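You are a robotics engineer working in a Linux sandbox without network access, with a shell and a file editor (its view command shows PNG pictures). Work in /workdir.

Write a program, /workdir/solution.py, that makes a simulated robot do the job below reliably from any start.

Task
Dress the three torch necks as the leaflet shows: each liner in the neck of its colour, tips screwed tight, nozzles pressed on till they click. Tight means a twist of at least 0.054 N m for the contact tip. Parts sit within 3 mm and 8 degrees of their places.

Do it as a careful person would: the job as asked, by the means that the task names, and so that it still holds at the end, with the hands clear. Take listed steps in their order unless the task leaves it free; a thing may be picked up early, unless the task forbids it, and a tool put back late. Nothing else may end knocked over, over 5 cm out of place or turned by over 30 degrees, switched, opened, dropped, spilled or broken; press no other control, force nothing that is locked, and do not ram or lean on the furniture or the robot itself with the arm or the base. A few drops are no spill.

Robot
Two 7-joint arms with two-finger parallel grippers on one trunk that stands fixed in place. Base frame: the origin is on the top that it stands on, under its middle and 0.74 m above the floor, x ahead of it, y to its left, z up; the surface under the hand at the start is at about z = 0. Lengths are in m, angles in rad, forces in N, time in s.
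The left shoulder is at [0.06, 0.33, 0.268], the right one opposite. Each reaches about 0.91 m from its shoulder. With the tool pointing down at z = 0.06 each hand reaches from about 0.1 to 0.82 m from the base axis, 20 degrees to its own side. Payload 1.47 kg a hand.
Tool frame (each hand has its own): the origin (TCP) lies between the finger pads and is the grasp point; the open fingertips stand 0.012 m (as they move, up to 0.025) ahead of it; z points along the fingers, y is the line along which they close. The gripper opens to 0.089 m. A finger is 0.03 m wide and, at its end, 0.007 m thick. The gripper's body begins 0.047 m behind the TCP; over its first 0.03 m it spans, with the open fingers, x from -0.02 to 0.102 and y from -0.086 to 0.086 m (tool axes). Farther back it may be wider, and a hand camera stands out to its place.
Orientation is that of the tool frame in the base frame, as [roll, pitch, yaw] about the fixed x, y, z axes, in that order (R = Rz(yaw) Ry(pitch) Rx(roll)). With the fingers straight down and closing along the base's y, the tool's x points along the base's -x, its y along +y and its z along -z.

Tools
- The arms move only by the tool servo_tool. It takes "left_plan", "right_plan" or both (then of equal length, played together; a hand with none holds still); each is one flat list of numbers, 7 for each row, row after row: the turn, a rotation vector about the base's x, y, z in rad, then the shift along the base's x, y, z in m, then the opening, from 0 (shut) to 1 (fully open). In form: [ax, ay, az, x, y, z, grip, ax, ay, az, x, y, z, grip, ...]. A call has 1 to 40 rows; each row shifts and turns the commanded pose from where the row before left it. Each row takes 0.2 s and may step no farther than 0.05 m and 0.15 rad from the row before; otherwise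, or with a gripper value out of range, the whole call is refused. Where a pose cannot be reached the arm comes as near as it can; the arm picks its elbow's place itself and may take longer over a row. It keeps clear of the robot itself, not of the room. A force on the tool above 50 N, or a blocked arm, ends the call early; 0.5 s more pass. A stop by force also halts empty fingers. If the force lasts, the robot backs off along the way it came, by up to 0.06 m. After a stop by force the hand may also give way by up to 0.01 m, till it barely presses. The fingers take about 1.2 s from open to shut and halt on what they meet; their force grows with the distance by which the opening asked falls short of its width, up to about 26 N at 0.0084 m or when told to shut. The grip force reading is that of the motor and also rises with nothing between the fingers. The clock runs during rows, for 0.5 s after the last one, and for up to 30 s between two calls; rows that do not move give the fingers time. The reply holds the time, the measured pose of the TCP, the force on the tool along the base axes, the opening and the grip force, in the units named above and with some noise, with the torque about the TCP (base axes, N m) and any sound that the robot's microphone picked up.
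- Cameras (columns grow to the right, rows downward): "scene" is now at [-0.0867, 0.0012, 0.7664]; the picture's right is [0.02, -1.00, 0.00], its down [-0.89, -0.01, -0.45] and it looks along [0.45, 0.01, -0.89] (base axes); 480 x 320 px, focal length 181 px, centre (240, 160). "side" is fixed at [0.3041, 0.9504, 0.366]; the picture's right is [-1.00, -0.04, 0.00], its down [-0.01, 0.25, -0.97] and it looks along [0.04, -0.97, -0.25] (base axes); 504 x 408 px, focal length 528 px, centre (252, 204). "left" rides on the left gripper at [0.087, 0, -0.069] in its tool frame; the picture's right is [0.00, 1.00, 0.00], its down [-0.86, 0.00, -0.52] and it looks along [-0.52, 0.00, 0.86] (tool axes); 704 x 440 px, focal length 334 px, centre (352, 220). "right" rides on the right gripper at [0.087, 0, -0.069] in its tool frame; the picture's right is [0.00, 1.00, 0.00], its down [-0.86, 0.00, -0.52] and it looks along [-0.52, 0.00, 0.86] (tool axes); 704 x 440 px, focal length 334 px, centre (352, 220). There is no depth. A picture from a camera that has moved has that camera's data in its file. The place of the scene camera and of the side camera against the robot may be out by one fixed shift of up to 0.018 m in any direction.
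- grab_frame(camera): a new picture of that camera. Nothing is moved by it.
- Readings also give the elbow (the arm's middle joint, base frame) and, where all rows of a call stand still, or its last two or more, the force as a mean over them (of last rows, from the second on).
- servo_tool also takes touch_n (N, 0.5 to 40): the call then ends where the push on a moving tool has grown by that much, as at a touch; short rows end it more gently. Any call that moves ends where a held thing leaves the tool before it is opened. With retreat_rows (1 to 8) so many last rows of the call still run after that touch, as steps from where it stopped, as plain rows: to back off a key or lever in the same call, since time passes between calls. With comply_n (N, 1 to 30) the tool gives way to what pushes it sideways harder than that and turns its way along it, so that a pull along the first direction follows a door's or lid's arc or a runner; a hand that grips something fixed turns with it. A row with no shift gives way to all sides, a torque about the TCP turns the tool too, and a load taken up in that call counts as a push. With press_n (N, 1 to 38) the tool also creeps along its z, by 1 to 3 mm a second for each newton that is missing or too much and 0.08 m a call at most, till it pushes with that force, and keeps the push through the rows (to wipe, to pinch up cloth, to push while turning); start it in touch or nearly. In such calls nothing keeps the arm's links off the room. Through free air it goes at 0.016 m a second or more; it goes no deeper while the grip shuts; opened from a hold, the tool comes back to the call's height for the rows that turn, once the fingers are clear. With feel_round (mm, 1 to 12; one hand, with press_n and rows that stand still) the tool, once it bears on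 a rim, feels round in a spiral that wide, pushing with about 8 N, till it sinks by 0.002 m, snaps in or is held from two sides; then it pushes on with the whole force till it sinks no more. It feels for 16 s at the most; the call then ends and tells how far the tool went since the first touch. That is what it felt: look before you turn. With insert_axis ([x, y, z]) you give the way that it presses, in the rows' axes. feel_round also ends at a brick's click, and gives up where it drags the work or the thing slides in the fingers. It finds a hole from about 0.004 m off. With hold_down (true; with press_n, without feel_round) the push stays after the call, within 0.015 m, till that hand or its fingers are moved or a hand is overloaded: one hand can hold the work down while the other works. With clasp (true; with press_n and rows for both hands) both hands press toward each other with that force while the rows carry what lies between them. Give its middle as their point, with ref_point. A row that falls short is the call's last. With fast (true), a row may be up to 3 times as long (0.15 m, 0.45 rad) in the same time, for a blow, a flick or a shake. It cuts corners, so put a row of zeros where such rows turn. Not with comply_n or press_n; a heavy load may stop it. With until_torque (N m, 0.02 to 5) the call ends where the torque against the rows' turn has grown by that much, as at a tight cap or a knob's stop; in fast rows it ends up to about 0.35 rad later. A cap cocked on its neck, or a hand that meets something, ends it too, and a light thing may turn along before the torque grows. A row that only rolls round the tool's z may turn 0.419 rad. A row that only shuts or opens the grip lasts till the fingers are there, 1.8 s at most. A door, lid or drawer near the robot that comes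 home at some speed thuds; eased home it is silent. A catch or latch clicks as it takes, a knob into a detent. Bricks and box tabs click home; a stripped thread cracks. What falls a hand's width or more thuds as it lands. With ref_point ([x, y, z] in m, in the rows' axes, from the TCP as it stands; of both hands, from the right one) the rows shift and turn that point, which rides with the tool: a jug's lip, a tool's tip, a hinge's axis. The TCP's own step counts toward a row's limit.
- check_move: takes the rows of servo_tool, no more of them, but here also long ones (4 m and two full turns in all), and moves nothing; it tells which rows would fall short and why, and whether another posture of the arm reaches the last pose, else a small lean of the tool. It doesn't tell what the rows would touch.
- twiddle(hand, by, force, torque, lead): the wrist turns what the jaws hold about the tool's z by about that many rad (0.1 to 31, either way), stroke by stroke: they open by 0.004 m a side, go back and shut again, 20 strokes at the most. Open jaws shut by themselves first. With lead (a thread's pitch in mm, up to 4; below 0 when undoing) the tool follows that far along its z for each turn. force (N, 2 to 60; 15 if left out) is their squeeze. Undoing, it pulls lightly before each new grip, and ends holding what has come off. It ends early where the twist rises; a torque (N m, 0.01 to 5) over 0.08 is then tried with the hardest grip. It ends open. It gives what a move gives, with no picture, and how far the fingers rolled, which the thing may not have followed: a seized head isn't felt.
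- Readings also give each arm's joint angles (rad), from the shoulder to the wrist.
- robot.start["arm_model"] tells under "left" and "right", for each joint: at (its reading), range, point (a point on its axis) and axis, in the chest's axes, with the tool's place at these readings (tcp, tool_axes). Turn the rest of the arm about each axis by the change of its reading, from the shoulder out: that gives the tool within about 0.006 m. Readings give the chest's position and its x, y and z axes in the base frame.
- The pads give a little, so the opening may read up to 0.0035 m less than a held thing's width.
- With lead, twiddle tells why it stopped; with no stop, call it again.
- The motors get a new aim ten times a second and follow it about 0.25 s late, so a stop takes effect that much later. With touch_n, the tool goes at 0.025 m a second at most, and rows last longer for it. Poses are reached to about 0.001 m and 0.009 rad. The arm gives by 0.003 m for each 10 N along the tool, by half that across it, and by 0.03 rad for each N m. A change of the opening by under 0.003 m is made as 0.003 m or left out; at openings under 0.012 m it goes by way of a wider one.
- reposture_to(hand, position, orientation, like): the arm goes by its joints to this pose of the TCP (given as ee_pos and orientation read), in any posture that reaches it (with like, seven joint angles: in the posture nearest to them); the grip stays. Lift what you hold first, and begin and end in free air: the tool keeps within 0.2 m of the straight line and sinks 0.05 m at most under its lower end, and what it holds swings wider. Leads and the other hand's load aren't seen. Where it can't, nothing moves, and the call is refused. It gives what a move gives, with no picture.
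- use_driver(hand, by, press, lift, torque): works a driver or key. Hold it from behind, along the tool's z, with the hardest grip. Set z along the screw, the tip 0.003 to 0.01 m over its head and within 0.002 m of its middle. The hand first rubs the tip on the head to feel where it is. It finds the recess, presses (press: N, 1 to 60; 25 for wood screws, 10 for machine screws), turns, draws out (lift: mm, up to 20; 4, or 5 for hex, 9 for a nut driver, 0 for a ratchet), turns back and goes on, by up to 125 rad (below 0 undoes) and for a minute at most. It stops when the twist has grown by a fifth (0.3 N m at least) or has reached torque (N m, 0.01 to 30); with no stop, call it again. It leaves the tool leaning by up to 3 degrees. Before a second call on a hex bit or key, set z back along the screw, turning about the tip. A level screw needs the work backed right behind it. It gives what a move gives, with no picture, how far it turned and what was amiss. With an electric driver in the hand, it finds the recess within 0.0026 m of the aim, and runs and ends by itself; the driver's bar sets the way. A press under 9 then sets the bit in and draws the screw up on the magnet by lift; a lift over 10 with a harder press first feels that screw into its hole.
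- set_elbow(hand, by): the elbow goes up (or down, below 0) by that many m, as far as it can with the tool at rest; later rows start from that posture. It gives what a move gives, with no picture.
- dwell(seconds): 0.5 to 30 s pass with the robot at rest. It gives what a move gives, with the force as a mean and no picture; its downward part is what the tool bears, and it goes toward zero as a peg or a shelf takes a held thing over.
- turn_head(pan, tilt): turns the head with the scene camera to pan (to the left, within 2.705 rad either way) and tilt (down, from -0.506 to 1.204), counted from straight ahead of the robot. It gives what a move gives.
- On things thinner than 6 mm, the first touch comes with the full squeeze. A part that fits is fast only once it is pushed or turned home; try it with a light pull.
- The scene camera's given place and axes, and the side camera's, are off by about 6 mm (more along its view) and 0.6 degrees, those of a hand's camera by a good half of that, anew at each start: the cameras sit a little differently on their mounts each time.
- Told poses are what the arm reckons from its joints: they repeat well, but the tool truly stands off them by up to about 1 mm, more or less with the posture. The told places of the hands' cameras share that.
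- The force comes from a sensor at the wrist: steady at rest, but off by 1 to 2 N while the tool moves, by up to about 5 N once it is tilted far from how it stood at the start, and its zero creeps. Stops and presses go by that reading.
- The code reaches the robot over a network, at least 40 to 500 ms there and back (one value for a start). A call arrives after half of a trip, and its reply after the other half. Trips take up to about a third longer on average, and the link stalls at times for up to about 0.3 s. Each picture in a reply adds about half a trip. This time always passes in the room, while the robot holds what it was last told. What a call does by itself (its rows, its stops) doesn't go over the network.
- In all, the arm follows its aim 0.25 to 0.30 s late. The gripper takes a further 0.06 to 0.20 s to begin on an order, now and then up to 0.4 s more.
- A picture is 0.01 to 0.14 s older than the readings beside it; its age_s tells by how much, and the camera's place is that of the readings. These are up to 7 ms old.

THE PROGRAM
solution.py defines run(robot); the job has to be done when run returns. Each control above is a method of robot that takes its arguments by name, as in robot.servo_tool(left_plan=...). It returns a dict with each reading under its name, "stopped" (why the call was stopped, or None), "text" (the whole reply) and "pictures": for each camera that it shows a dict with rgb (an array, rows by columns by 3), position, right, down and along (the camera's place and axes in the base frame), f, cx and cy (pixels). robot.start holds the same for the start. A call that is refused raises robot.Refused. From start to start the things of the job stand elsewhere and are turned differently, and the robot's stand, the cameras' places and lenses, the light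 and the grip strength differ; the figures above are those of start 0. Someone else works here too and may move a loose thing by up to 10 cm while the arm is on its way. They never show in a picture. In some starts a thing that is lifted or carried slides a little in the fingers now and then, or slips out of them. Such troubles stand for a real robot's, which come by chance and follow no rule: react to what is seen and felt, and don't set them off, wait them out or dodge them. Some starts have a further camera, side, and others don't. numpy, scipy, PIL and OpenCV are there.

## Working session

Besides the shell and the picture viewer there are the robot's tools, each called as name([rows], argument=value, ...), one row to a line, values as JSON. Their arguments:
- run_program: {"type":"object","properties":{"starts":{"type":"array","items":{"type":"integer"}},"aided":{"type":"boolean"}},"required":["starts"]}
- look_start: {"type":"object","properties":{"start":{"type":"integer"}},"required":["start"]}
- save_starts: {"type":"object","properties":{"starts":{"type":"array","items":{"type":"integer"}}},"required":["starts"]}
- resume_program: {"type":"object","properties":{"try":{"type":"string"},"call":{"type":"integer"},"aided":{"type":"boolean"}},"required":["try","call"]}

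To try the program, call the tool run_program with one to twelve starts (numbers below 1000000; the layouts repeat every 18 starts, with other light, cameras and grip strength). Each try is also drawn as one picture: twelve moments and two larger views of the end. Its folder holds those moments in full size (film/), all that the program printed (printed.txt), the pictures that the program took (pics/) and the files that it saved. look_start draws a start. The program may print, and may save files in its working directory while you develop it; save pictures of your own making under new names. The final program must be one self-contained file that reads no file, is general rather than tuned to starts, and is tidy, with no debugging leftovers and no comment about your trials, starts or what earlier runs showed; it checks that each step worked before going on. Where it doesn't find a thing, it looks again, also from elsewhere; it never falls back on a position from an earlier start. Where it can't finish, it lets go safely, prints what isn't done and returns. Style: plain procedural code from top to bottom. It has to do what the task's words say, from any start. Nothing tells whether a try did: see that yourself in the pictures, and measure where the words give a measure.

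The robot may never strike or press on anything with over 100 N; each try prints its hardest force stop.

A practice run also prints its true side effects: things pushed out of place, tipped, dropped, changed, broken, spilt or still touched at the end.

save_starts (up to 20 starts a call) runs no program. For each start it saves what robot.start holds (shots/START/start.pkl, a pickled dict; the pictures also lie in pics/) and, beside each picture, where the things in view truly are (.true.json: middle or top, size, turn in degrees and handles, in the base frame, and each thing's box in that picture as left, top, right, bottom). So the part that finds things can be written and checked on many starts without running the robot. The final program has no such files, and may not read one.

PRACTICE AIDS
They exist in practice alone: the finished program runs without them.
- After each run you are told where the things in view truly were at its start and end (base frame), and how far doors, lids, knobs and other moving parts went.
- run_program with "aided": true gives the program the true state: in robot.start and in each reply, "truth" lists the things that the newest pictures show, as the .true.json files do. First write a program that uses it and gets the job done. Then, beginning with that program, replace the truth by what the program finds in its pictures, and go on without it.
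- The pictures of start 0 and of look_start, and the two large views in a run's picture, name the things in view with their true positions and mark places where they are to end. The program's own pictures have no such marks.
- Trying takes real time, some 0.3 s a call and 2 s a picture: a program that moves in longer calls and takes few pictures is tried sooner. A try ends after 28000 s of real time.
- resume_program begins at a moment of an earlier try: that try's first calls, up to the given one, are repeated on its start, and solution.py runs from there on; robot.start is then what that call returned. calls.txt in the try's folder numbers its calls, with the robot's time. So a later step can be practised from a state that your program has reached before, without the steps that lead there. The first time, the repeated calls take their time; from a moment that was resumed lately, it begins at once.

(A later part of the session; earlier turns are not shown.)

run_program(starts=[10,11,13,14,15,16], aided=true)

```text
start 10: the program crashed; ended at 0 s after 0 calls; force stops 0; side effects: none; picture: runs/017_start10/film.png
truly, at the start (base frame, m): blue wire liner middle [0.405, 0.3, 0.029], turned -90.0 degrees; insulator ring middle [0.251, -0.083, 0.006], turned -68.0 degrees; gas diffuser middle [0.232, 0.229, 0.007], turned 29.0 degrees; red wire liner middle [0.405, 0.25, 0.029], turned -90.0 degrees; insulator ring middle [0.35, 0.244, 0.006], turned 5.0 degrees; gas diffuser middle [0.318, 0.319, 0.007], turned -165.0 degrees; yellow wire liner middle [0.405, 0.35, 0.029], turned -90.0 degrees; insulator ring middle [0.261, 0.347, 0.006], turned -41.0 degrees; gas diffuser middle [0.453, 0.208, 0.007], turned -146.0 degrees; contact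 tip middle [0.453, -0.005, 0.006], turned -49.0 degrees; plated nozzle middle [0.365, -0.125, 0.013], turned 21.0 degrees; contact tip middle [0.266, 0.127, 0.006], turned 119.0 degrees; plated nozzle middle [0.284, -0.022, 0.013], turned 141.0 degrees; contact tip middle [0.242, -0.177, 0.006], turned -38.0 degrees; plated nozzle middle [0.33, -0.344, 0.013], turned 139.0 degrees; leaflet middle [0.596, -0.087, 0.133], turned -90.0 degrees
truly, at the end (base frame, m): blue wire liner middle [0.405, 0.3, 0.029], turned -90.0 degrees; insulator ring middle [0.251, -0.083, 0.006], turned -68.0 degrees; gas diffuser middle [0.232, 0.229, 0.007], turned 29.0 degrees; red wire liner middle [0.405, 0.25, 0.029], turned -90.0 degrees; insulator ring middle [0.35, 0.244, 0.006], turned 5.0 degrees; gas diffuser middle [0.318, 0.319, 0.007], turned -165.0 degrees; yellow wire liner middle [0.405, 0.35, 0.029], turned -90.0 degrees; insulator ring middle [0.261, 0.347, 0.006], turned -41.0 degrees; gas diffuser middle [0.453, 0.208, 0.007], turned -146.0 degrees; contact tip middle [0.453, -0.005, 0.006], turned -49.0 degrees; plated nozzle middle [0.365, -0.125, 0.013], turned 21.0 degrees; contact tip middle [0.266, 0.127, 0.006], turned 119.0 degrees; plated nozzle middle [0.284, -0.022, 0.013], turned 141.0 degrees; contact tip middle [0.242, -0.177, 0.006], turned -38.0 degrees; plated nozzle middle [0.33, -0.344, 0.013], turned 139.0 degrees; leaflet middle [0.596, -0.087, 0.133], turned -90.0 degrees
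    log('!!!',*a); _C['k']=_C.get('k',0)+1
    ~~~^^^^^^^^^^
  File "solution.py", line 2032, in log
    def log(*a): print(*a,file=_LOG,flush=True)
                 ~~~~~^^^^^^^^^^^^^^^^^^^^^^^^^
  File "solution.py", line 2156, in print
    log('!!!',*a); _C['k']=_C.get('k',0)+1
    ~~~^^^^^^^^^^
  File "solution.py", line 2032, in log
    def log(*a): print(*a,file=_LOG,flush=True)
                 ~~~~~^^^^^^^^^^^^^^^^^^^^^^^^^
  File "solution.py", line 2156, in print
    log('!!!',*a); _C['k']=_C.get('k',0)+1
    ~~~^^^^^^^^^^
  File "solution.py", line 2032, in log
    def log(*a): print(*a,file=_LOG,flush=True)
                 ~~~~~^^^^^^^^^^^^^^^^^^^^^^^^^
  File "solution.py", line 2156, in print
    log('!!!',*a); _C['k']=_C.get('k',0)+1
    ~~~^^^^^^^^^^
  File "solution.py", line 2032, in log
    def log(*a): print(*a,file=_LOG,flush=True)
                 ~~~~~^^^^^^^^^^^^^^^^^^^^^^^^^
  File "solution.py", line 2156, in print
    log('!!!',*a); _C['k']=_C.get('k',0)+1
    ~~~^^^^^^^^^^
  File "solution.py", line 2032, in log
    def log(*a): print(*a,file=_LOG,flush=True)
                 ~~~~~^^^^^^^^^^^^^^^^^^^^^^^^^
  File "solution.py", line 2156, in print
    log('!!!',*a); _C['k']=_C.get('k',0)+1
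    ~~~^^^^^^^^^^
  File "solution.py", line 2032, in log
    def log(*a): print(*a,file=_LOG,flush=True)
                 ~~~~~^^^^^^^^^^^^^^^^^^^^^^^^^
  File "solution.py", line 2156, in print
    log('!!!',*a); _C['k']=_C.get('k',0)+1
    ~~~^^^^^^^^^^
  File "solution.py", line 2032, in log
    def log(*a): print(*a,file=_LOG,flush=True)
                 ~~~~~^^^^^^^^^^^^^^^^^^^^^^^^^
  File "solution.py", line 2156, in print
    log('!!!',*a); _C['k']=_C.get('k',0)+1
    ~~~^^^^^^^^^^
  File "solution.py", line 2032, in log
    def log(*a): print(*a,file=_LOG,flush=True)
                 ~~~~~^^^^^^^^^^^^^^^^^^^^^^^^^
  File "solution.py", line 2156, in print
    log('!!!',*a); _C['k']=_C.get('k',0)+1
    ~~~^^^^^^^^^^
  File "solution.py", line 2032, in log
    def log(*a): print(*a,file=_LOG,flush=True)
                 ~~~~~^^^^^^^^^^^^^^^^^^^^^^^^^
  File "solution.py", line 2156, in print
    log('!!!',*a); _C['k']=_C.get('k',0)+1
    ~~~^^^^^^^^^^
  File "solution.py", line 2032, in log
    def log(*a): print(*a,file=_LOG,flush=True)
                 ~~~~~^^^^^^^^^^^^^^^^^^^^^^^^^
  File "solution.py", line 2156, in print
    log('!!!',*a); _C['k']=_C.get('k',0)+1
    ~~~^^^^^^^^^^
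RecursionError: maximum recursion depth exceeded

start 11: the program crashed; ended at 0 s after 0 calls; force stops 0; side effects: none; picture: runs/017_start11/film.png
truly, at the start (base frame, m): blue wire liner middle [0.355, 0.15, 0.029], turned -90.0 degrees; insulator ring middle [0.225, -0.1, 0.006], turned 30.0 degrees; gas diffuser middle [0.371, -0.035, 0.007], turned -62.0 degrees; red wire liner middle [0.355, 0.1, 0.029], turned -90.0 degrees; insulator ring middle [0.253, 0.148, 0.006], turned -92.0 degrees; gas diffuser middle [0.213, -0.02, 0.007], turned 180.0 degrees; yellow wire liner middle [0.355, 0.2, 0.029], turned -90.0 degrees; insulator ring middle [0.146, 0.122, 0.006], turned 11.0 degrees; gas diffuser middle [0.297, 0.257, 0.007], turned -144.0 degrees; contact tip middle [0.371, 0.036, 0.006], turned -77.0 degrees; plated nozzle middle [0.023, -0.245, 0.013], turned 156.0 degrees; contact tip middle [0.343, -0.302, 0.006], turned 20.0 degrees; plated nozzle middle [0.215, -0.275, 0.013], turned -42.0 degrees; contact tip middle [0.206, -0.489, 0.006], turned 121.0 degrees; plated nozzle middle [0.211, -0.193, 0.013], turned -158.0 degrees; leaflet middle [0.545, -0.024, 0.133], turned -76.0 degrees
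truly, at the end (base frame, m): blue wire liner middle [0.355, 0.15, 0.029], turned -90.0 degrees; insulator ring middle [0.225, -0.1, 0.006], turned 30.0 degrees; gas diffuser middle [0.371, -0.035, 0.007], turned -62.0 degrees; red wire liner middle [0.355, 0.1, 0.029], turned -90.0 degrees; insulator ring middle [0.253, 0.148, 0.006], turned -92.0 degrees; gas diffuser middle [0.213, -0.02, 0.007], turned 180.0 degrees; yellow wire liner middle [0.355, 0.2, 0.029], turned -90.0 degrees; insulator ring middle [0.146, 0.122, 0.006], turned 11.0 degrees; gas diffuser middle [0.297, 0.257, 0.007], turned -144.0 degrees; contact tip middle [0.371, 0.036, 0.006], turned -77.0 degrees; plated nozzle middle [0.023, -0.245, 0.013], turned 156.0 degrees; contact tip middle [0.343, -0.302, 0.006], turned 20.0 degrees; plated nozzle middle [0.215, -0.275, 0.013], turned -42.0 degrees; contact tip middle [0.206, -0.489, 0.006], turned 121.0 degrees; plated nozzle middle [0.211, -0.193, 0.013], turned -158.0 degrees; leaflet middle [0.545, -0.024, 0.133], turned -76.0 degrees
    log('!!!',*a); _C['k']=_C.get('k',0)+1
    ~~~^^^^^^^^^^
  File "solution.py", line 2032, in log
    def log(*a): print(*a,file=_LOG,flush=True)
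                 ~~~~~^^^^^^^^^^^^^^^^^^^^^^^^^
  File "solution.py", line 2156, in print
    log('!!!',*a); _C['k']=_C.get('k',0)+1
    ~~~^^^^^^^^^^
  File "solution.py", line 2032, in log
    def log(*a): print(*a,file=_LOG,flush=True)
                 ~~~~~^^^^^^^^^^^^^^^^^^^^^^^^^
  File "solution.py", line 2156, in print
    log('!!!',*a); _C['k']=_C.get('k',0)+1
    ~~~^^^^^^^^^^
  File "solution.py", line 2032, in log
    def log(*a): print(*a,file=_LOG,flush=True)
                 ~~~~~^^^^^^^^^^^^^^^^^^^^^^^^^
  File "solution.py", line 2156, in print
    log('!!!',*a); _C['k']=_C.get('k',0)+1
    ~~~^^^^^^^^^^
  File "solution.py", line 2032, in log
    def log(*a): print(*a,file=_LOG,flush=True)
                 ~~~~~^^^^^^^^^^^^^^^^^^^^^^^^^
  File "solution.py", line 2156, in print
    log('!!!',*a); _C['k']=_C.get('k',0)+1
    ~~~^^^^^^^^^^
  File "solution.py", line 2032, in log
    def log(*a): print(*a,file=_LOG,flush=True)
                 ~~~~~^^^^^^^^^^^^^^^^^^^^^^^^^
  File "solution.py", line 2156, in print
    log('!!!',*a); _C['k']=_C.get('k',0)+1
    ~~~^^^^^^^^^^
  File "solution.py", line 2032, in log
    def log(*a): print(*a,file=_LOG,flush=True)
                 ~~~~~^^^^^^^^^^^^^^^^^^^^^^^^^
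  File "solution.py", line 2156, in print
    log('!!!',*a); _C['k']=_C.get('k',0)+1
    ~~~^^^^^^^^^^
  File "solution.py", line 2032, in log
    def log(*a): print(*a,file=_LOG,flush=True)
                 ~~~~~^^^^^^^^^^^^^^^^^^^^^^^^^
  File "solution.py", line 2156, in print
    log('!!!',*a); _C['k']=_C.get('k',0)+1
    ~~~^^^^^^^^^^
  File "solution.py", line 2032, in log
    def log(*a): print(*a,file=_LOG,flush=True)
                 ~~~~~^^^^^^^^^^^^^^^^^^^^^^^^^
  File "solution.py", line 2156, in print
    log('!!!',*a); _C['k']=_C.get('k',0)+1
    ~~~^^^^^^^^^^
  File "solution.py", line 2032, in log
    def log(*a): print(*a,file=_LOG,flush=True)
                 ~~~~~^^^^^^^^^^^^^^^^^^^^^^^^^
  File "solution.py", line 2156, in print
    log('!!!',*a); _C['k']=_C.get('k',0)+1
    ~~~^^^^^^^^^^
  File "solution.py", line 2032, in log
    def log(*a): print(*a,file=_LOG,flush=True)
                 ~~~~~^^^^^^^^^^^^^^^^^^^^^^^^^
  File "solution.py", line 2156, in print
    log('!!!',*a); _C['k']=_C.get('k',0)+1
    ~~~^^^^^^^^^^
RecursionError: maximum recursion depth exceeded

start 13: the program crashed; ended at 0 s after 0 calls; force stops 0; side effects: none; picture: runs/017_start13/film.png
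truly, at the start (base frame, m): blue wire liner middle [0.355, 0.2, 0.029], turned -90.0 degrees; insulator ring middle [0.422, 0.161, 0.006], turned -129.0 degrees; gas diffuser middle [0.09, 0.004, 0.007], turned 157.0 degrees; red wire liner middle [0.355, 0.15, 0.029], turned -90.0 degrees; insulator ring middle [0.536, 0.247, 0.006], turned 33.0 degrees; gas diffuser middle [0.329, 0.379, 0.007], turned 10.0 degrees; yellow wire liner middle [0.355, 0.25, 0.029], turned -90.0 degrees; insulator ring middle [0.146, 0.029, 0.006], turned -73.0 degrees; gas diffuser middle [0.228, 0.104, 0.007], turned -4.0 degrees; contact tip middle [0.166, -0.075, 0.006], turned -20.0 degrees; plated nozzle middle [0.252, -0.029, 0.013], turned -91.0 degrees; contact tip middle [0.249, -0.099, 0.006], turned 88.0 degrees; plated nozzle middle [0.414, -0.452, 0.013], turned 40.0 degrees; contact tip middle [0.062, -0.146, 0.006], turned 30.0 degrees; plated nozzle middle [0.196, -0.16, 0.013], turned -10.0 degrees; leaflet middle [0.577, -0.089, 0.133], turned -90.0 degrees
truly, at the end (base frame, m): blue wire liner middle [0.355, 0.2, 0.029], turned -90.0 degrees; insulator ring middle [0.422, 0.161, 0.006], turned -129.0 degrees; gas diffuser middle [0.09, 0.004, 0.007], turned 157.0 degrees; red wire liner middle [0.355, 0.15, 0.029], turned -90.0 degrees; insulator ring middle [0.536, 0.247, 0.006], turned 33.0 degrees; gas diffuser middle [0.329, 0.379, 0.007], turned 10.0 degrees; yellow wire liner middle [0.355, 0.25, 0.029], turned -90.0 degrees; insulator ring middle [0.146, 0.029, 0.006], turned -73.0 degrees; gas diffuser middle [0.228, 0.104, 0.007], turned -4.0 degrees; contact tip middle [0.166, -0.075, 0.006], turned -20.0 degrees; plated nozzle middle [0.252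, -0.029, 0.013], turned -91.0 degrees; contact tip middle [0.249, -0.099, 0.006], turned 88.0 degrees; plated nozzle middle [0.414, -0.452, 0.013], turned 40.0 degrees; contact tip middle [0.062, -0.146, 0.006], turned 30.0 degrees; plated nozzle middle [0.196, -0.16, 0.013], turned -10.0 degrees; leaflet middle [0.577, -0.089, 0.133], turned -90.0 degrees
    log('!!!',*a); _C['k']=_C.get('k',0)+1
    ~~~^^^^^^^^^^
  File "solution.py", line 2032, in log
    def log(*a): print(*a,file=_LOG,flush=True)
                 ~~~~~^^^^^^^^^^^^^^^^^^^^^^^^^
  File "solution.py", line 2156, in print
    log('!!!',*a); _C['k']=_C.get('k',0)+1
    ~~~^^^^^^^^^^
  File "solution.py", line 2032, in log
    def log(*a): print(*a,file=_LOG,flush=True)
                 ~~~~~^^^^^^^^^^^^^^^^^^^^^^^^^
  File "solution.py", line 2156, in print
    log('!!!',*a); _C['k']=_C.get('k',0)+1
    ~~~^^^^^^^^^^
  File "solution.py", line 2032, in log
    def log(*a): print(*a,file=_LOG,flush=True)
                 ~~~~~^^^^^^^^^^^^^^^^^^^^^^^^^
  File "solution.py", line 2156, in print
    log('!!!',*a); _C['k']=_C.get('k',0)+1
    ~~~^^^^^^^^^^
  File "solution.py", line 2032, in log
    def log(*a): print(*a,file=_LOG,flush=True)
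                 ~~~~~^^^^^^^^^^^^^^^^^^^^^^^^^
  File "solution.py", line 2156, in print
    log('!!!',*a); _C['k']=_C.get('k',0)+1
    ~~~^^^^^^^^^^
  File "solution.py", line 2032, in log
    def log(*a): print(*a,file=_LOG,flush=True)
                 ~~~~~^^^^^^^^^^^^^^^^^^^^^^^^^
  File "solution.py", line 2156, in print
    log('!!!',*a); _C['k']=_C.get('k',0)+1
    ~~~^^^^^^^^^^
  File "solution.py", line 2032, in log
    def log(*a): print(*a,file=_LOG,flush=True)
                 ~~~~~^^^^^^^^^^^^^^^^^^^^^^^^^
  File "solution.py", line 2156, in print
    log('!!!',*a); _C['k']=_C.get('k',0)+1
    ~~~^^^^^^^^^^
  File "solution.py", line 2032, in log
    def log(*a): print(*a,file=_LOG,flush=True)
                 ~~~~~^^^^^^^^^^^^^^^^^^^^^^^^^
  File "solution.py", line 2156, in print
    log('!!!',*a); _C['k']=_C.get('k',0)+1
    ~~~^^^^^^^^^^
  File "solution.py", line 2032, in log
    def log(*a): print(*a,file=_LOG,flush=True)
                 ~~~~~^^^^^^^^^^^^^^^^^^^^^^^^^
  File "solution.py", line 2156, in print
    log('!!!',*a); _C['k']=_C.get('k',0)+1
    ~~~^^^^^^^^^^
  File "solution.py", line 2032, in log
    def log(*a): print(*a,file=_LOG,flush=True)
                 ~~~~~^^^^^^^^^^^^^^^^^^^^^^^^^
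  File "solution.py", line 2156, in print
    log('!!!',*a); _C['k']=_C.get('k',0)+1
    ~~~^^^^^^^^^^
  File "solution.py", line 2032, in log
    def log(*a): print(*a,file=_LOG,flush=True)
                 ~~~~~^^^^^^^^^^^^^^^^^^^^^^^^^
  File "solution.py", line 2156, in print
    log('!!!',*a); _C['k']=_C.get('k',0)+1
    ~~~^^^^^^^^^^
RecursionError: maximum recursion depth exceeded

start 14: the program crashed; ended at 0 s after 0 calls; force stops 0; side effects: none; picture: runs/017_start14/film.png
truly, at the start (base frame, m): blue wire liner middle [0.355, 0.2, 0.029], turned -90.0 degrees; insulator ring middle [0.389, -0.184, 0.006], turned -63.0 degrees; red wire liner middle [0.355, 0.15, 0.029], turned -90.0 degrees; insulator ring middle [0.395, -0.128, 0.006], turned -123.0 degrees; gas diffuser middle [0.14, 0.063, 0.007], turned 136.0 degrees; yellow wire liner middle [0.355, 0.25, 0.029], turned -90.0 degrees; insulator ring middle [0.209, 0.233, 0.006], turned 178.0 degrees; gas diffuser middle [0.221, 0.276, 0.007], turned 67.0 degrees; contact tip middle [0.257, 0.144, 0.006], turned 53.0 degrees; plated nozzle middle [0.161, -0.016, 0.013], turned 127.0 degrees; contact tip middle [0.38, -0.259, 0.006], turned -180.0 degrees; plated nozzle middle [0.368, -0.065, 0.013], turned -81.0 degrees; contact tip middle [0.321, -0.285, 0.006], turned 99.0 degrees; plated nozzle middle [0.414, -0.405, 0.013], turned -178.0 degrees; leaflet middle [0.569, -0.001, 0.133], turned -100.0 degrees
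truly, at the end (base frame, m): blue wire liner middle [0.355, 0.2, 0.029], turned -90.0 degrees; insulator ring middle [0.389, -0.184, 0.006], turned -63.0 degrees; red wire liner middle [0.355, 0.15, 0.029], turned -90.0 degrees; insulator ring middle [0.395, -0.128, 0.006], turned -123.0 degrees; gas diffuser middle [0.14, 0.063, 0.007], turned 136.0 degrees; yellow wire liner middle [0.355, 0.25, 0.029], turned -90.0 degrees; insulator ring middle [0.209, 0.233, 0.006], turned 178.0 degrees; gas diffuser middle [0.221, 0.276, 0.007], turned 67.0 degrees; contact tip middle [0.257, 0.144, 0.006], turned 53.0 degrees; plated nozzle middle [0.161, -0.016, 0.013], turned 127.0 degrees; contact tip middle [0.38, -0.259, 0.006], turned -180.0 degrees; plated nozzle middle [0.368, -0.065, 0.013], turned -81.0 degrees; contact tip middle [0.321, -0.285, 0.006], turned 99.0 degrees; plated nozzle middle [0.414, -0.405, 0.013], turned -178.0 degrees; leaflet middle [0.569, -0.001, 0.133], turned -100.0 degrees
    log('!!!',*a); _C['k']=_C.get('k',0)+1
    ~~~^^^^^^^^^^
  File "solution.py", line 2032, in log
    def log(*a): print(*a,file=_LOG,flush=True)
                 ~~~~~^^^^^^^^^^^^^^^^^^^^^^^^^
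  File "solution.py", line 2156, in print
    log('!!!',*a); _C['k']=_C.get('k',0)+1
    ~~~^^^^^^^^^^
  File "solution.py", line 2032, in log
    def log(*a): print(*a,file=_LOG,flush=True)
                 ~~~~~^^^^^^^^^^^^^^^^^^^^^^^^^
  File "solution.py", line 2156, in print
    log('!!!',*a); _C['k']=_C.get('k',0)+1
    ~~~^^^^^^^^^^
  File "solution.py", line 2032, in log
    def log(*a): print(*a,file=_LOG,flush=True)
                 ~~~~~^^^^^^^^^^^^^^^^^^^^^^^^^
  File "solution.py", line 2156, in print
    log('!!!',*a); _C['k']=_C.get('k',0)+1
    ~~~^^^^^^^^^^
  File "solution.py", line 2032, in log
    def log(*a): print(*a,file=_LOG,flush=True)
                 ~~~~~^^^^^^^^^^^^^^^^^^^^^^^^^
  File "solution.py", line 2156, in print
    log('!!!',*a); _C['k']=_C.get('k',0)+1
    ~~~^^^^^^^^^^
  File "solution.py", line 2032, in log
    def log(*a): print(*a,file=_LOG,flush=True)
                 ~~~~~^^^^^^^^^^^^^^^^^^^^^^^^^
  File "solution.py", line 2156, in print
    log('!!!',*a); _C['k']=_C.get('k',0)+1
    ~~~^^^^^^^^^^
  File "solution.py", line 2032, in log
    def log(*a): print(*a,file=_LOG,flush=True)
                 ~~~~~^^^^^^^^^^^^^^^^^^^^^^^^^
  File "solution.py", line 2156, in print
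    log('!!!',*a); _C['k']=_C.get('k',0)+1
    ~~~^^^^^^^^^^
  File "solution.py", line 2032, in log
    def log(*a): print(*a,file=_LOG,flush=True)
                 ~~~~~^^^^^^^^^^^^^^^^^^^^^^^^^
  File "solution.py", line 2156, in print
    log('!!!',*a); _C['k']=_C.get('k',0)+1
    ~~~^^^^^^^^^^
  File "solution.py", line 2032, in log
    def log(*a): print(*a,file=_LOG,flush=True)
                 ~~~~~^^^^^^^^^^^^^^^^^^^^^^^^^
  File "solution.py", line 2156, in print
    log('!!!',*a); _C['k']=_C.get('k',0)+1
    ~~~^^^^^^^^^^
  File "solution.py", line 2032, in log
    def log(*a): print(*a,file=_LOG,flush=True)
                 ~~~~~^^^^^^^^^^^^^^^^^^^^^^^^^
  File "solution.py", line 2156, in print
    log('!!!',*a); _C['k']=_C.get('k',0)+1
    ~~~^^^^^^^^^^
  File "solution.py", line 2032, in log
    def log(*a): print(*a,file=_LOG,flush=True)
                 ~~~~~^^^^^^^^^^^^^^^^^^^^^^^^^
  File "solution.py", line 2156, in print
    log('!!!',*a); _C['k']=_C.get('k',0)+1
    ~~~^^^^^^^^^^
RecursionError: maximum recursion depth exceeded

start 15: the program crashed; ended at 0 s after 0 calls; force stops 0; side effects: none; picture: runs/017_start15/film.png
truly, at the start (base frame, m): blue wire liner middle [0.405, 0.1, 0.029], turned -90.0 degrees; insulator ring middle [0.095, 0.123, 0.006], turned -145.0 degrees; gas diffuser middle [0.213, -0.137, 0.007], turned 89.0 degrees; red wire liner middle [0.405, 0.05, 0.029], turned -90.0 degrees; insulator ring middle [0.341, 0.051, 0.006], turned -69.0 degrees; gas diffuser middle [0.443, -0.139, 0.007], turned -109.0 degrees; yellow wire liner middle [0.405, 0.15, 0.029], turned -90.0 degrees; insulator ring middle [0.264, -0.155, 0.006], turned 50.0 degrees; gas diffuser middle [0.352, 0.201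, 0.007], turned -155.0 degrees; contact tip middle [0.181, -0.241, 0.006], turned 168.0 degrees; plated nozzle middle [0.258, -0.406, 0.013], turned 16.0 degrees; contact tip middle [0.194, -0.188, 0.006], turned 33.0 degrees; plated nozzle middle [0.156, -0.108, 0.013], turned 49.0 degrees; contact tip middle [0.329, -0.355, 0.006], turned 17.0 degrees; plated nozzle middle [0.403, -0.52, 0.013], turned 0.0 degrees; leaflet middle [0.617, -0.212, 0.133], turned -99.0 degrees
truly, at the end (base frame, m): blue wire liner middle [0.405, 0.1, 0.029], turned -90.0 degrees; insulator ring middle [0.095, 0.123, 0.006], turned -145.0 degrees; gas diffuser middle [0.213, -0.137, 0.007], turned 89.0 degrees; red wire liner middle [0.405, 0.05, 0.029], turned -90.0 degrees; insulator ring middle [0.341, 0.051, 0.006], turned -69.0 degrees; gas diffuser middle [0.443, -0.139, 0.007], turned -109.0 degrees; yellow wire liner middle [0.405, 0.15, 0.029], turned -90.0 degrees; insulator ring middle [0.264, -0.155, 0.006], turned 50.0 degrees; gas diffuser middle [0.352, 0.201, 0.007], turned -155.0 degrees; contact tip middle [0.181, -0.241, 0.006], turned 168.0 degrees; plated nozzle middle [0.258, -0.406, 0.013], turned 16.0 degrees; contact tip middle [0.194, -0.188, 0.006], turned 33.0 degrees; plated nozzle middle [0.156, -0.108, 0.013], turned 49.0 degrees; contact tip middle [0.329, -0.355, 0.006], turned 17.0 degrees; plated nozzle middle [0.403, -0.52, 0.013], turned 0.0 degrees; leaflet middle [0.617, -0.212, 0.133], turned -99.0 degrees
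    log('!!!',*a); _C['k']=_C.get('k',0)+1
    ~~~^^^^^^^^^^
  File "solution.py", line 2032, in log
    def log(*a): print(*a,file=_LOG,flush=True)
                 ~~~~~^^^^^^^^^^^^^^^^^^^^^^^^^
  File "solution.py", line 2156, in print
    log('!!!',*a); _C['k']=_C.get('k',0)+1
    ~~~^^^^^^^^^^
  File "solution.py", line 2032, in log
    def log(*a): print(*a,file=_LOG,flush=True)
                 ~~~~~^^^^^^^^^^^^^^^^^^^^^^^^^
  File "solution.py", line 2156, in print
    log('!!!',*a); _C['k']=_C.get('k',0)+1
    ~~~^^^^^^^^^^
  File "solution.py", line 2032, in log
    def log(*a): print(*a,file=_LOG,flush=True)
                 ~~~~~^^^^^^^^^^^^^^^^^^^^^^^^^
  File "solution.py", line 2156, in print
    log('!!!',*a); _C['k']=_C.get('k',0)+1
    ~~~^^^^^^^^^^
  File "solution.py", line 2032, in log
    def log(*a): print(*a,file=_LOG,flush=True)
                 ~~~~~^^^^^^^^^^^^^^^^^^^^^^^^^
  File "solution.py", line 2156, in print
    log('!!!',*a); _C['k']=_C.get('k',0)+1
    ~~~^^^^^^^^^^
  File "solution.py", line 2032, in log
    def log(*a): print(*a,file=_LOG,flush=True)
                 ~~~~~^^^^^^^^^^^^^^^^^^^^^^^^^
  File "solution.py", line 2156, in print
    log('!!!',*a); _C['k']=_C.get('k',0)+1
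    ~~~^^^^^^^^^^
  File "solution.py", line 2032, in log
    def log(*a): print(*a,file=_LOG,flush=True)
                 ~~~~~^^^^^^^^^^^^^^^^^^^^^^^^^
  File "solution.py", line 2156, in print
    log('!!!',*a); _C['k']=_C.get('k',0)+1
    ~~~^^^^^^^^^^
  File "solution.py", line 2032, in log
    def log(*a): print(*a,file=_LOG,flush=True)
                 ~~~~~^^^^^^^^^^^^^^^^^^^^^^^^^
  File "solution.py", line 2156, in print
    log('!!!',*a); _C['k']=_C.get('k',0)+1
    ~~~^^^^^^^^^^
  File "solution.py", line 2032, in log
    def log(*a): print(*a,file=_LOG,flush=True)
                 ~~~~~^^^^^^^^^^^^^^^^^^^^^^^^^
  File "solution.py", line 2156, in print
    log('!!!',*a); _C['k']=_C.get('k',0)+1
    ~~~^^^^^^^^^^
  File "solution.py", line 2032, in log
    def log(*a): print(*a,file=_LOG,flush=True)
                 ~~~~~^^^^^^^^^^^^^^^^^^^^^^^^^
  File "solution.py", line 2156, in print
    log('!!!',*a); _C['k']=_C.get('k',0)+1
    ~~~^^^^^^^^^^
  File "solution.py", line 2032, in log
    def log(*a): print(*a,file=_LOG,flush=True)
                 ~~~~~^^^^^^^^^^^^^^^^^^^^^^^^^
  File "solution.py", line 2156, in print
    log('!!!',*a); _C['k']=_C.get('k',0)+1
    ~~~^^^^^^^^^^
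RecursionError: maximum recursion depth exceeded

start 16: the program crashed; ended at 0 s after 0 calls; force stops 0; side effects: none; picture: runs/017_start16/film.png
truly, at the start (base frame, m): blue wire liner middle [0.405, 0.3, 0.029], turned -90.0 degrees; insulator ring middle [0.448, 0.096, 0.006], turned -17.0 degrees; gas diffuser middle [0.451, -0.04, 0.007], turned 136.0 degrees; red wire liner middle [0.405, 0.25, 0.029], turned -90.0 degrees; insulator ring middle [0.21, 0.054, 0.006], turned 165.0 degrees; gas diffuser middle [0.395, 0.473, 0.007], turned -123.0 degrees; yellow wire liner middle [0.405, 0.35, 0.029], turned -90.0 degrees; insulator ring middle [0.348, 0.273, 0.006], turned -52.0 degrees; gas diffuser middle [0.129, 0.222, 0.007], turned -42.0 degrees; contact tip middle [0.283, -0.05, 0.006], turned 32.0 degrees; plated nozzle middle [0.192, -0.017, 0.013], turned -32.0 degrees; contact tip middle [0.42, -0.189, 0.006], turned 98.0 degrees; plated nozzle middle [0.18, -0.271, 0.013], turned -130.0 degrees; contact tip middle [0.412, -0.286, 0.006], turned -115.0 degrees; plated nozzle middle [0.324, -0.147, 0.013], turned -6.0 degrees; leaflet middle [0.633, 0.027, 0.133], turned -92.0 degrees
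truly, at the end (base frame, m): blue wire liner middle [0.405, 0.3, 0.029], turned -90.0 degrees; insulator ring middle [0.448, 0.096, 0.006], turned -17.0 degrees; gas diffuser middle [0.451, -0.04, 0.007], turned 136.0 degrees; red wire liner middle [0.405, 0.25, 0.029], turned -90.0 degrees; insulator ring middle [0.21, 0.054, 0.006], turned 165.0 degrees; gas diffuser middle [0.395, 0.473, 0.007], turned -123.0 degrees; yellow wire liner middle [0.405, 0.35, 0.029], turned -90.0 degrees; insulator ring middle [0.348, 0.273, 0.006], turned -52.0 degrees; gas diffuser middle [0.129, 0.222, 0.007], turned -42.0 degrees; contact tip middle [0.283, -0.05, 0.006], turned 32.0 degrees; plated nozzle middle [0.192, -0.017, 0.013], turned -32.0 degrees; contact tip middle [0.42, -0.189, 0.006], turned 98.0 degrees; plated nozzle middle [0.18, -0.271, 0.013], turned -130.0 degrees; contact tip middle [0.412, -0.286, 0.006], turned -115.0 degrees; plated nozzle middle [0.324, -0.147, 0.013], turned -6.0 degrees; leaflet middle [0.633, 0.027, 0.133], turned -92.0 degrees
    log('!!!',*a); _C['k']=_C.get('k',0)+1
    ~~~^^^^^^^^^^
  File "solution.py", line 2032, in log
    def log(*a): print(*a,file=_LOG,flush=True)
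                 ~~~~~^^^^^^^^^^^^^^^^^^^^^^^^^
  File "solution.py", line 2156, in print
    log('!!!',*a); _C['k']=_C.get('k',0)+1
    ~~~^^^^^^^^^^
  File "solution.py", line 2032, in log
    def log(*a): print(*a,file=_LOG,flush=True)
                 ~~~~~^^^^^^^^^^^^^^^^^^^^^^^^^
  File "solution.py", line 2156, in print
    log('!!!',*a); _C['k']=_C.get('k',0)+1
    ~~~^^^^^^^^^^
  File "solution.py", line 2032, in log
    def log(*a): print(*a,file=_LOG,flush=True)
                 ~~~~~^^^^^^^^^^^^^^^^^^^^^^^^^
  File "solution.py", line 2156, in print
    log('!!!',*a); _C['k']=_C.get('k',0)+1
    ~~~^^^^^^^^^^
  File "solution.py", line 2032, in log
    def log(*a): print(*a,file=_LOG,flush=True)
                 ~~~~~^^^^^^^^^^^^^^^^^^^^^^^^^
  File "solution.py", line 2156, in print
    log('!!!',*a); _C['k']=_C.get('k',0)+1
    ~~~^^^^^^^^^^
  File "solution.py", line 2032, in log
    def log(*a): print(*a,file=_LOG,flush=True)
                 ~~~~~^^^^^^^^^^^^^^^^^^^^^^^^^
  File "solution.py", line 2156, in print
    log('!!!',*a); _C['k']=_C.get('k',0)+1
    ~~~^^^^^^^^^^
  File "solution.py", line 2032, in log
    def log(*a): print(*a,file=_LOG,flush=True)
                 ~~~~~^^^^^^^^^^^^^^^^^^^^^^^^^
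  File "solution.py", line 2156, in print
    log('!!!',*a); _C['k']=_C.get('k',0)+1
    ~~~^^^^^^^^^^
  File "solution.py", line 2032, in log
    def log(*a): print(*a,file=_LOG,flush=True)
                 ~~~~~^^^^^^^^^^^^^^^^^^^^^^^^^
  File "solution.py", line 2156, in print
    log('!!!',*a); _C['k']=_C.get('k',0)+1
    ~~~^^^^^^^^^^
  File "solution.py", line 2032, in log
    def log(*a): print(*a,file=_LOG,flush=True)
                 ~~~~~^^^^^^^^^^^^^^^^^^^^^^^^^
  File "solution.py", line 2156, in print
    log('!!!',*a); _C['k']=_C.get('k',0)+1
    ~~~^^^^^^^^^^
  File "solution.py", line 2032, in log
    def log(*a): print(*a,file=_LOG,flush=True)
                 ~~~~~^^^^^^^^^^^^^^^^^^^^^^^^^
  File "solution.py", line 2156, in print
    log('!!!',*a); _C['k']=_C.get('k',0)+1
    ~~~^^^^^^^^^^
  File "solution.py", line 2032, in log
    def log(*a): print(*a,file=_LOG,flush=True)
                 ~~~~~^^^^^^^^^^^^^^^^^^^^^^^^^
  File "solution.py", line 2156, in print
    log('!!!',*a); _C['k']=_C.get('k',0)+1
    ~~~^^^^^^^^^^
RecursionError: maximum recursion depth exceeded
```

```bash
cd /workdir; ls; ls dev src runs | head -100; wc -l src/*.py; cat dev/build.sh; cat dev/x4.py; cat dev/debug.py
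```

```text
__pycache__
dev
pics
runs
shots
solution.py
src
start0
v
dev:
a.py
b.py
ba.py
ba2.py
build.sh
c.py
core0.py
debug.py
dims.py
dims2.py
dims3.py
e.py
ed.py
exp6.py
exp7.py
fing.py
fing2.py
g1.py
g2.py
g3.py
g4.py
g5.py
g6.py
g7.py
gb.py
gb2.py
geo.py
hb.py
k.py
last.sh
lg.sh
lib0.py
lib1.py
load.py
mc.py
mont.py
ov.py
pb.py
rb.py
sb.py
show.py
slips.py
survdata.py
t.py
t4.py
w1.py
x1.py
x2.py
x3.py
x4.py

runs:
002_start0
003_start0
003_start3
004_start0
005_start18
006_start18
007_start0
007_start20
007_start29
007_start31
007_start33
008_start3
009_start20
009_start3
010_start12
010_start3
010_start5
011_start12
012_start12
013_start12
014_start1
014_start2
014_start4
014_start6
014_start7
014_start8
015_start10
015_start8
015_start9
016_start1
016_start2
016_start6
016_start7
016_start8
016_start9
017_start10
017_start11
017_start13
017_start14
017_start15
017_start16

src:
10_geometry.py
20_arms.py
30_shapes.py
40_vision.py
   139 src/10_geometry.py
   135 src/20_arms.py
    96 src/30_shapes.py
   155 src/40_vision.py
    60 src/45_colours.py
   115 src/50_room.py
   163 src/55_parts.py
   310 src/60_motion.py
    88 src/70_grasps.py
   230 src/75_looking.py
   243 src/80_handling.py
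   185 src/85_necks.py
   105 src/90_job.py
  2024 total
#!/bin/bash
# build.sh [debug [RUN CALL [experiment.py]]]
cd /workdir; cat src/*.py > solution.py
[ "$1" = debug ] && cat dev/debug.py >> solution.py
if [ -n "$2" ]; then python3 - "$2" "$3" >> solution.py <<'P'
import sys,pickle,base64,zlib,glob
d=glob.glob(f'/workdir/runs/{sys.argv[1]}*')[0]; f=open(d+'/dump.pkl','rb'); n=int(sys.argv[2]); job=None
while True:
    try: e=pickle.load(f)
    except EOFError: break
    if e[0] in('dress','mark') and e[1]==n: job=e[2][0]
assert job is not None
print('import base64,zlib\n_JOB=_pk.loads(zlib.decompress(base64.b64decode(%r)))'%base64.b64encode(zlib.compress(pickle.dumps(job))))
print(f'''_S['n']={n}
def begin(robot):
    _JOB['robot']=robot; _S['job']=_JOB; return _JOB
def survey(job): pass
''')
P
fi
[ -n "$4" ] && cat "$4" >> solution.py
python3 -c "compile(open('/workdir/solution.py').read(),'s','exec')"

# ---- chaos: practise recovery from drops
_R=np.random.default_rng(); _C={'on':False,'drops':0}
class _Next(BaseException): pass
def _drop(job,hand,where):
    kind=job['held'][hand]['kind']; c=apply(tool_pose(job,hand),middle(kind,job['held'][hand]['pose']))
    for p in job['parts']:
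        if p['kind']==kind and p['fit']>SURE: p['spare']=True; p['due']=1e9
    _C['drops']+=1; _C['n']=_S['n']; _C['k']=0
    job['robot'].servo_tool(**{hand+'_plan':[0,0,0,0,0,0,float((opening(job,hand)+.004)/OPEN)]})
    job['robot'].servo_tool(**{hand+'_plan':[0,0,0,0,0,0,float((opening(job,hand)+.004)/OPEN)]*5})
    job['robot'].grab_frame(camera='scene')
    log('@@ drop',kind,where,_mm(c,0),'rel',_mm(c-job['necks']['red'],0),_near(kind,c*[1,1,0]))
    call(job,'servo_tool',**{hand+'_plan':[0,0,0,0,0,0,0]})
def believed(job,kind): return [p for p in job['parts'] if p['kind']==kind and p['fit']>SURE and not p.get('spare')]
_pick,_follow=pick,follow_route
def pick(job,kind):
    _pick(job,kind); h=holder(job)
    if job['held'][h]['use']!='shift':
        if _C['drops'] and _C['n']: log('@@ recovered',kind,_S['n']-_C['n'],'calls',_C['k'],'troubles'); _C['n']=0
        if _C['drops']>=_C['max']: put_down(job,h); raise _Next
        if _R.random()<(.6 if 'liner' in kind and not _C['drops'] else .25):
            move_by(job,h,-_R.uniform(0,.04)*Z); _drop(job,h,'lift')
def follow_route(job,hand,route,target=None):
    H=job['held'][hand]
    if H and H['use']!='shift' and _C['drops']<_C['max'] and _R.random()<(.8 if H['use']=='fit' else .4):
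        path=np.vstack([steps_between(a,b) for a,b in zip(route,route[1:])]); k=_R.integers(len(path))
        ends=np.cumsum([len(steps_between(a,b)) for a,b in zip(route,route[1:])])
        _follow(job,hand,route[:1+int((ends<=k).sum())]+[path[k]]); _drop(job,hand,'route')
    _follow(job,hand,route,target)
def set_on(job,hand,colour):
    move_by(job,hand,_R.uniform(.012,.03)*heading(_R.uniform(0,6.3))); _drop(job,hand,'neck')
def finish(job,hand,kind,colour): return False
_btn=bring_to_neck
def bring_to_neck(job,hand,kind,colour):
    if job['held'][hand]: _btn(job,hand,kind,colour)
def print(*a,**k):
    log('!!!',*a); _C['k']=_C.get('k',0)+1
    if _C['k']>8: raise Hopeless('chaos limit')
_scan=scan
def scan(job,*a):
    if _C.get('n') and _S['n']-_C['n']>170: raise Hopeless('chaos search limit')
    _scan(job,*a)
def _run(robot):
    job=begin(robot); survey(job)
    for kind,n in [(c+' liner',2) for c in _R.permutation(NECK_COLOURS)[:2]]+[(k,3) for k in('ring','diffuser','tip','nozzle')]:
        _C.update(drops=0,max=n,n=0,k=0)
        for p in job['parts']: p.pop('spare',0); p.pop('due',0)
        try: dress(job,str(kind),str(_R.choice(NECK_COLOURS)))
        except _Next: pass
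        except Hopeless as e:
            log('@@ FAILED',kind,e); _C.update(max=0,k=-20); let_go_safely(job)


# ================================================================ dev only
import pickle as _pk, time as _tm, traceback as _tb
np.set_printoptions(suppress=True,linewidth=220)
_LOG=open('log.txt','w'); _S={'n':0,'truth':[],'k':0}
_T0=_tm.time()
def log(*a): print(*a,file=_LOG,flush=True)
def _mm(v,d=1): return (np.asarray(v)*1000).round(d)
def _kind(n): return n.replace(' wire','') if 'liner' in n else n.split()[-1]
def _near(kind,p):
    T=[t for t in _S['truth'] if _kind(t['name'])==kind]
    if not T: return ''
    t=min(T,key=lambda t:norm(np.array(t['centre'])-p)); return f"| truth d={_mm(np.array(t['centre'])-p)} tilt {t['tilt']} yaw {t['yaw']} z {t['foot_top_z']}"
def _state(job): return {k:v for k,v in job.items() if k!='robot' and k!='reading'}|{'reading':{k:v for k,v in job['reading'].items() if k!='pictures'}}
def _err(h,r):
    if 'job' not in _S: return ''
    T=tool_pose({'reading':r},h); A=_S['job']['aim'][h]
    return 'e %s %s'%(_mm(T[:3,3]-A[:3,3]),_mm(rotvec(T[:3,:3]@A[:3,:3].T),0))
class _Robot:
    def __init__(s,r): s._r=r; s.start=r.start; s.Refused=r.Refused
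    def __getattr__(s,name):
        def f(**kw):
            _S['n']+=1
            try: r=getattr(s._r,name)(**kw)
            except s._r.Refused as e: log(' ',_S['n'],name,'REFUSED',e); raise
            if 'truth' in r: _S['truth']=r['truth']
            if name=='grab_frame': _S['pic']=r['pictures'][kw['camera']]; log(' ',_S['n'],'pic',kw['camera']); return r
            if name=='check_move':
                if 'fall short' in r['text']: log('  check',r['text'][:300])
                return r
            h=kw.get('hand') or ('left' if 'left_plan' in kw else 'right' if 'right_plan' in kw else _S.get('h','left')); _S['h']=h
            extra=[l[:110].replace(': the force on the tool changed by as much as was asked; the commanded pose is now the measured one',' touch').replace(': the force on the tool changed by as much as was asked; the commanded pose is now',' touch') for l in r['text'].split('\n') if l and not l.startswith(('left_','right_','clock','chest','head','left joints','right joints','hardest press','stops so far'))]
            opt={k:v for k,v in kw.items() if k in('touch_n','press_n','feel_round','torque','until_torque')}
            log(' ',_S['n'],name[:5],h[0],r['clock'],_mm(r[h+'_ee_pos']),'F',r[h+'_ft_force'],'Tz',r[h+'_ft_torque'][2],'w',r[h+'_grip_width'],opt or '',_err(h,r),
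                np.round(r[h+'_joint angles'],2) if any('reach' in e or 'block' in e for e in extra) or (name=='reposture_to' and np.abs(np.array(kw['like'])-r[h+'_joint angles']).max()>.15) else '',extra or '')
            return r
        return f
def _wrap(name,after=None,before=None):
    f=globals()[name]
    def g(*a,**k):
        t=_tm.process_time()
        if before: before(*a,**k)
        else: log(name,*[x for x in a if isinstance(x,(str,float))])
        r=f(*a,**k)
        if after: after(r,*a,**k)
        return r
    globals()[name]=g
def _dump(tag,*things):
    def slim(x):
        if isinstance(x,dict) and 'rgb' in x: return {k:v for k,v in x.items() if k in('tool','camera','width','f','centre','hand','boxes','balls','tint','n')}
        if isinstance(x,dict) and 'robot' in x: return _state(x)
        if isinstance(x,list): return [slim(y) for y in x]
        return x
    with open('dump.pkl','ab') as f: _pk.dump((tag,_S['n'],[slim(x) for x in things],_S['truth']),f)
_nop=lambda *a,**k:None
_wrap('snap',lambda r,*a:r.update(n=_S['n']),_nop)
_wrap('sift',lambda r,views,kind,L:log('   sift %.2f'%r[0],_mm(middle(kind,r[1])),r[1][:3,2].round(2),_near(kind,middle(kind,r[1]))),lambda views,kind,L:_dump('sift',views,kind,L,_S['job']))
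_wrap('scan',None,lambda job,kind,spot,count,L:log('scan',_mm(spot,0),count,len(L)))
for _n in('pick','pass_over','put_down','bring_to_neck','set_on','finish','push_home','screw_tight','make_safe','examine'): _wrap(_n)
def _b(job,kind,colour): log('=====',kind,colour,'after call',_S['n'],'cpu',round(_tm.process_time()),'wall',round(_tm.time()-_T0)); _S['k']=0; _dump('dress',job,kind,colour)
_wrap('dress',None,_b); _wrap('begin',lambda r,*a:_S.update(job=r),_nop)
def _a(r,job):
    log('necks',{c:_mm(p[:2]) for c,p in job['necks'].items()})
    for p in sorted(job['parts'],key=lambda p:p['kind']): log('   part',p['kind'],_mm(middle(p['kind'],p['pose']),0),p['pose'][:3,2].round(2),round(p['fit'],2))
_wrap('survey',_a)
def _a(r,job,view):
    if view['n']>40:
        for p in job['parts']:
            c=middle(p['kind'],p['pose'])
            if p['seen'] and (norm(c-eye(view))<.19 or p['fit']<SURE): log('   part',p['kind'],_mm(c),'yaw %.0f rise %.2f'%(np.degrees(np.arctan2(p['pose'][1,2],p['pose'][0,2])),p['pose'][2,2]),'seen %.2f fit %.2f'%(p['seen'],p['fit']),_near(p['kind'],c))
_wrap('update_parts',_a,lambda job,view:_dump('update',job,view))
_wrap('plan_grasp',lambda g,job,part,**k:log('   plan',part['kind'],_mm(middle(part['kind'],part['pose'])[:2],0),g and (g['use'],g['hand'],round(float(g['cost']),1),'tilt %.0f'%np.degrees(np.arccos(-g['tool'][2,2])))),_nop)
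def _a(r,job,hand,views):
    H=job['held'][hand]; T=shifted(tool_pose(job,hand),job['bias'].get(hand,0))@H['pose']; c=middle(H['kind'],T)
    log('   gauge fit %.2f'%r,'in tool',_mm(H['pose'][:3,3]),H['pose'][:3,2].round(3),'moved',_mm(H['pose'][:3,3]-_S['was'][:3,3]),'foot',_mm(T[:3,3]),T[:3,2].round(3),'bias',{h[0]:_mm(b) for h,b in job['bias'].items()},_near(H['kind'],c))
def _b(job,hand,views): _S['was']=job['held'][hand]['pose']; _dump('gauge',job,hand,views)
_wrap('gauge',_a,_b)
_wrap('lower',lambda r,job,hand,*d:log('   lowered to',_mm(foot_of(job,hand)),_near(job['held'][hand]['kind'],foot_of(job,hand))),_nop)
_wrap('height_on_neck',lambda r,job,kind,colour,views:log('   lift',r and _mm(r),_near(kind,job['necks'][colour]+(SEATS[kind]+length(kind)/2)*Z)),lambda job,kind,colour,views:_dump('height',job,kind,colour,views))
_wrap('free_fit',lambda r,views,kind,T:log('   free fit %.2f'%r[1],_mm(middle(kind,r[0])),r[0][:3,2].round(2),_near(kind,middle(kind,r[0]))),lambda views,kind,T:_dump('free',views,kind,T))
_print=print
def print(*a,**k):
    _print(*a,**k)
    if 'file' not in k:
        log('!!!',*a); _S['k']+=1
        if _S['k']>6 or isinstance(a[0],Hopeless): raise _Abort
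class _Abort(BaseException): pass
_run=run
def run(robot):
    try: _run(_Robot(robot))
    except _Abort: pass
    except Exception: log(_tb.format_exc()); raise
    finally: log('cpu',round(_tm.process_time()),'wall',round(_tm.time()-_T0))
```

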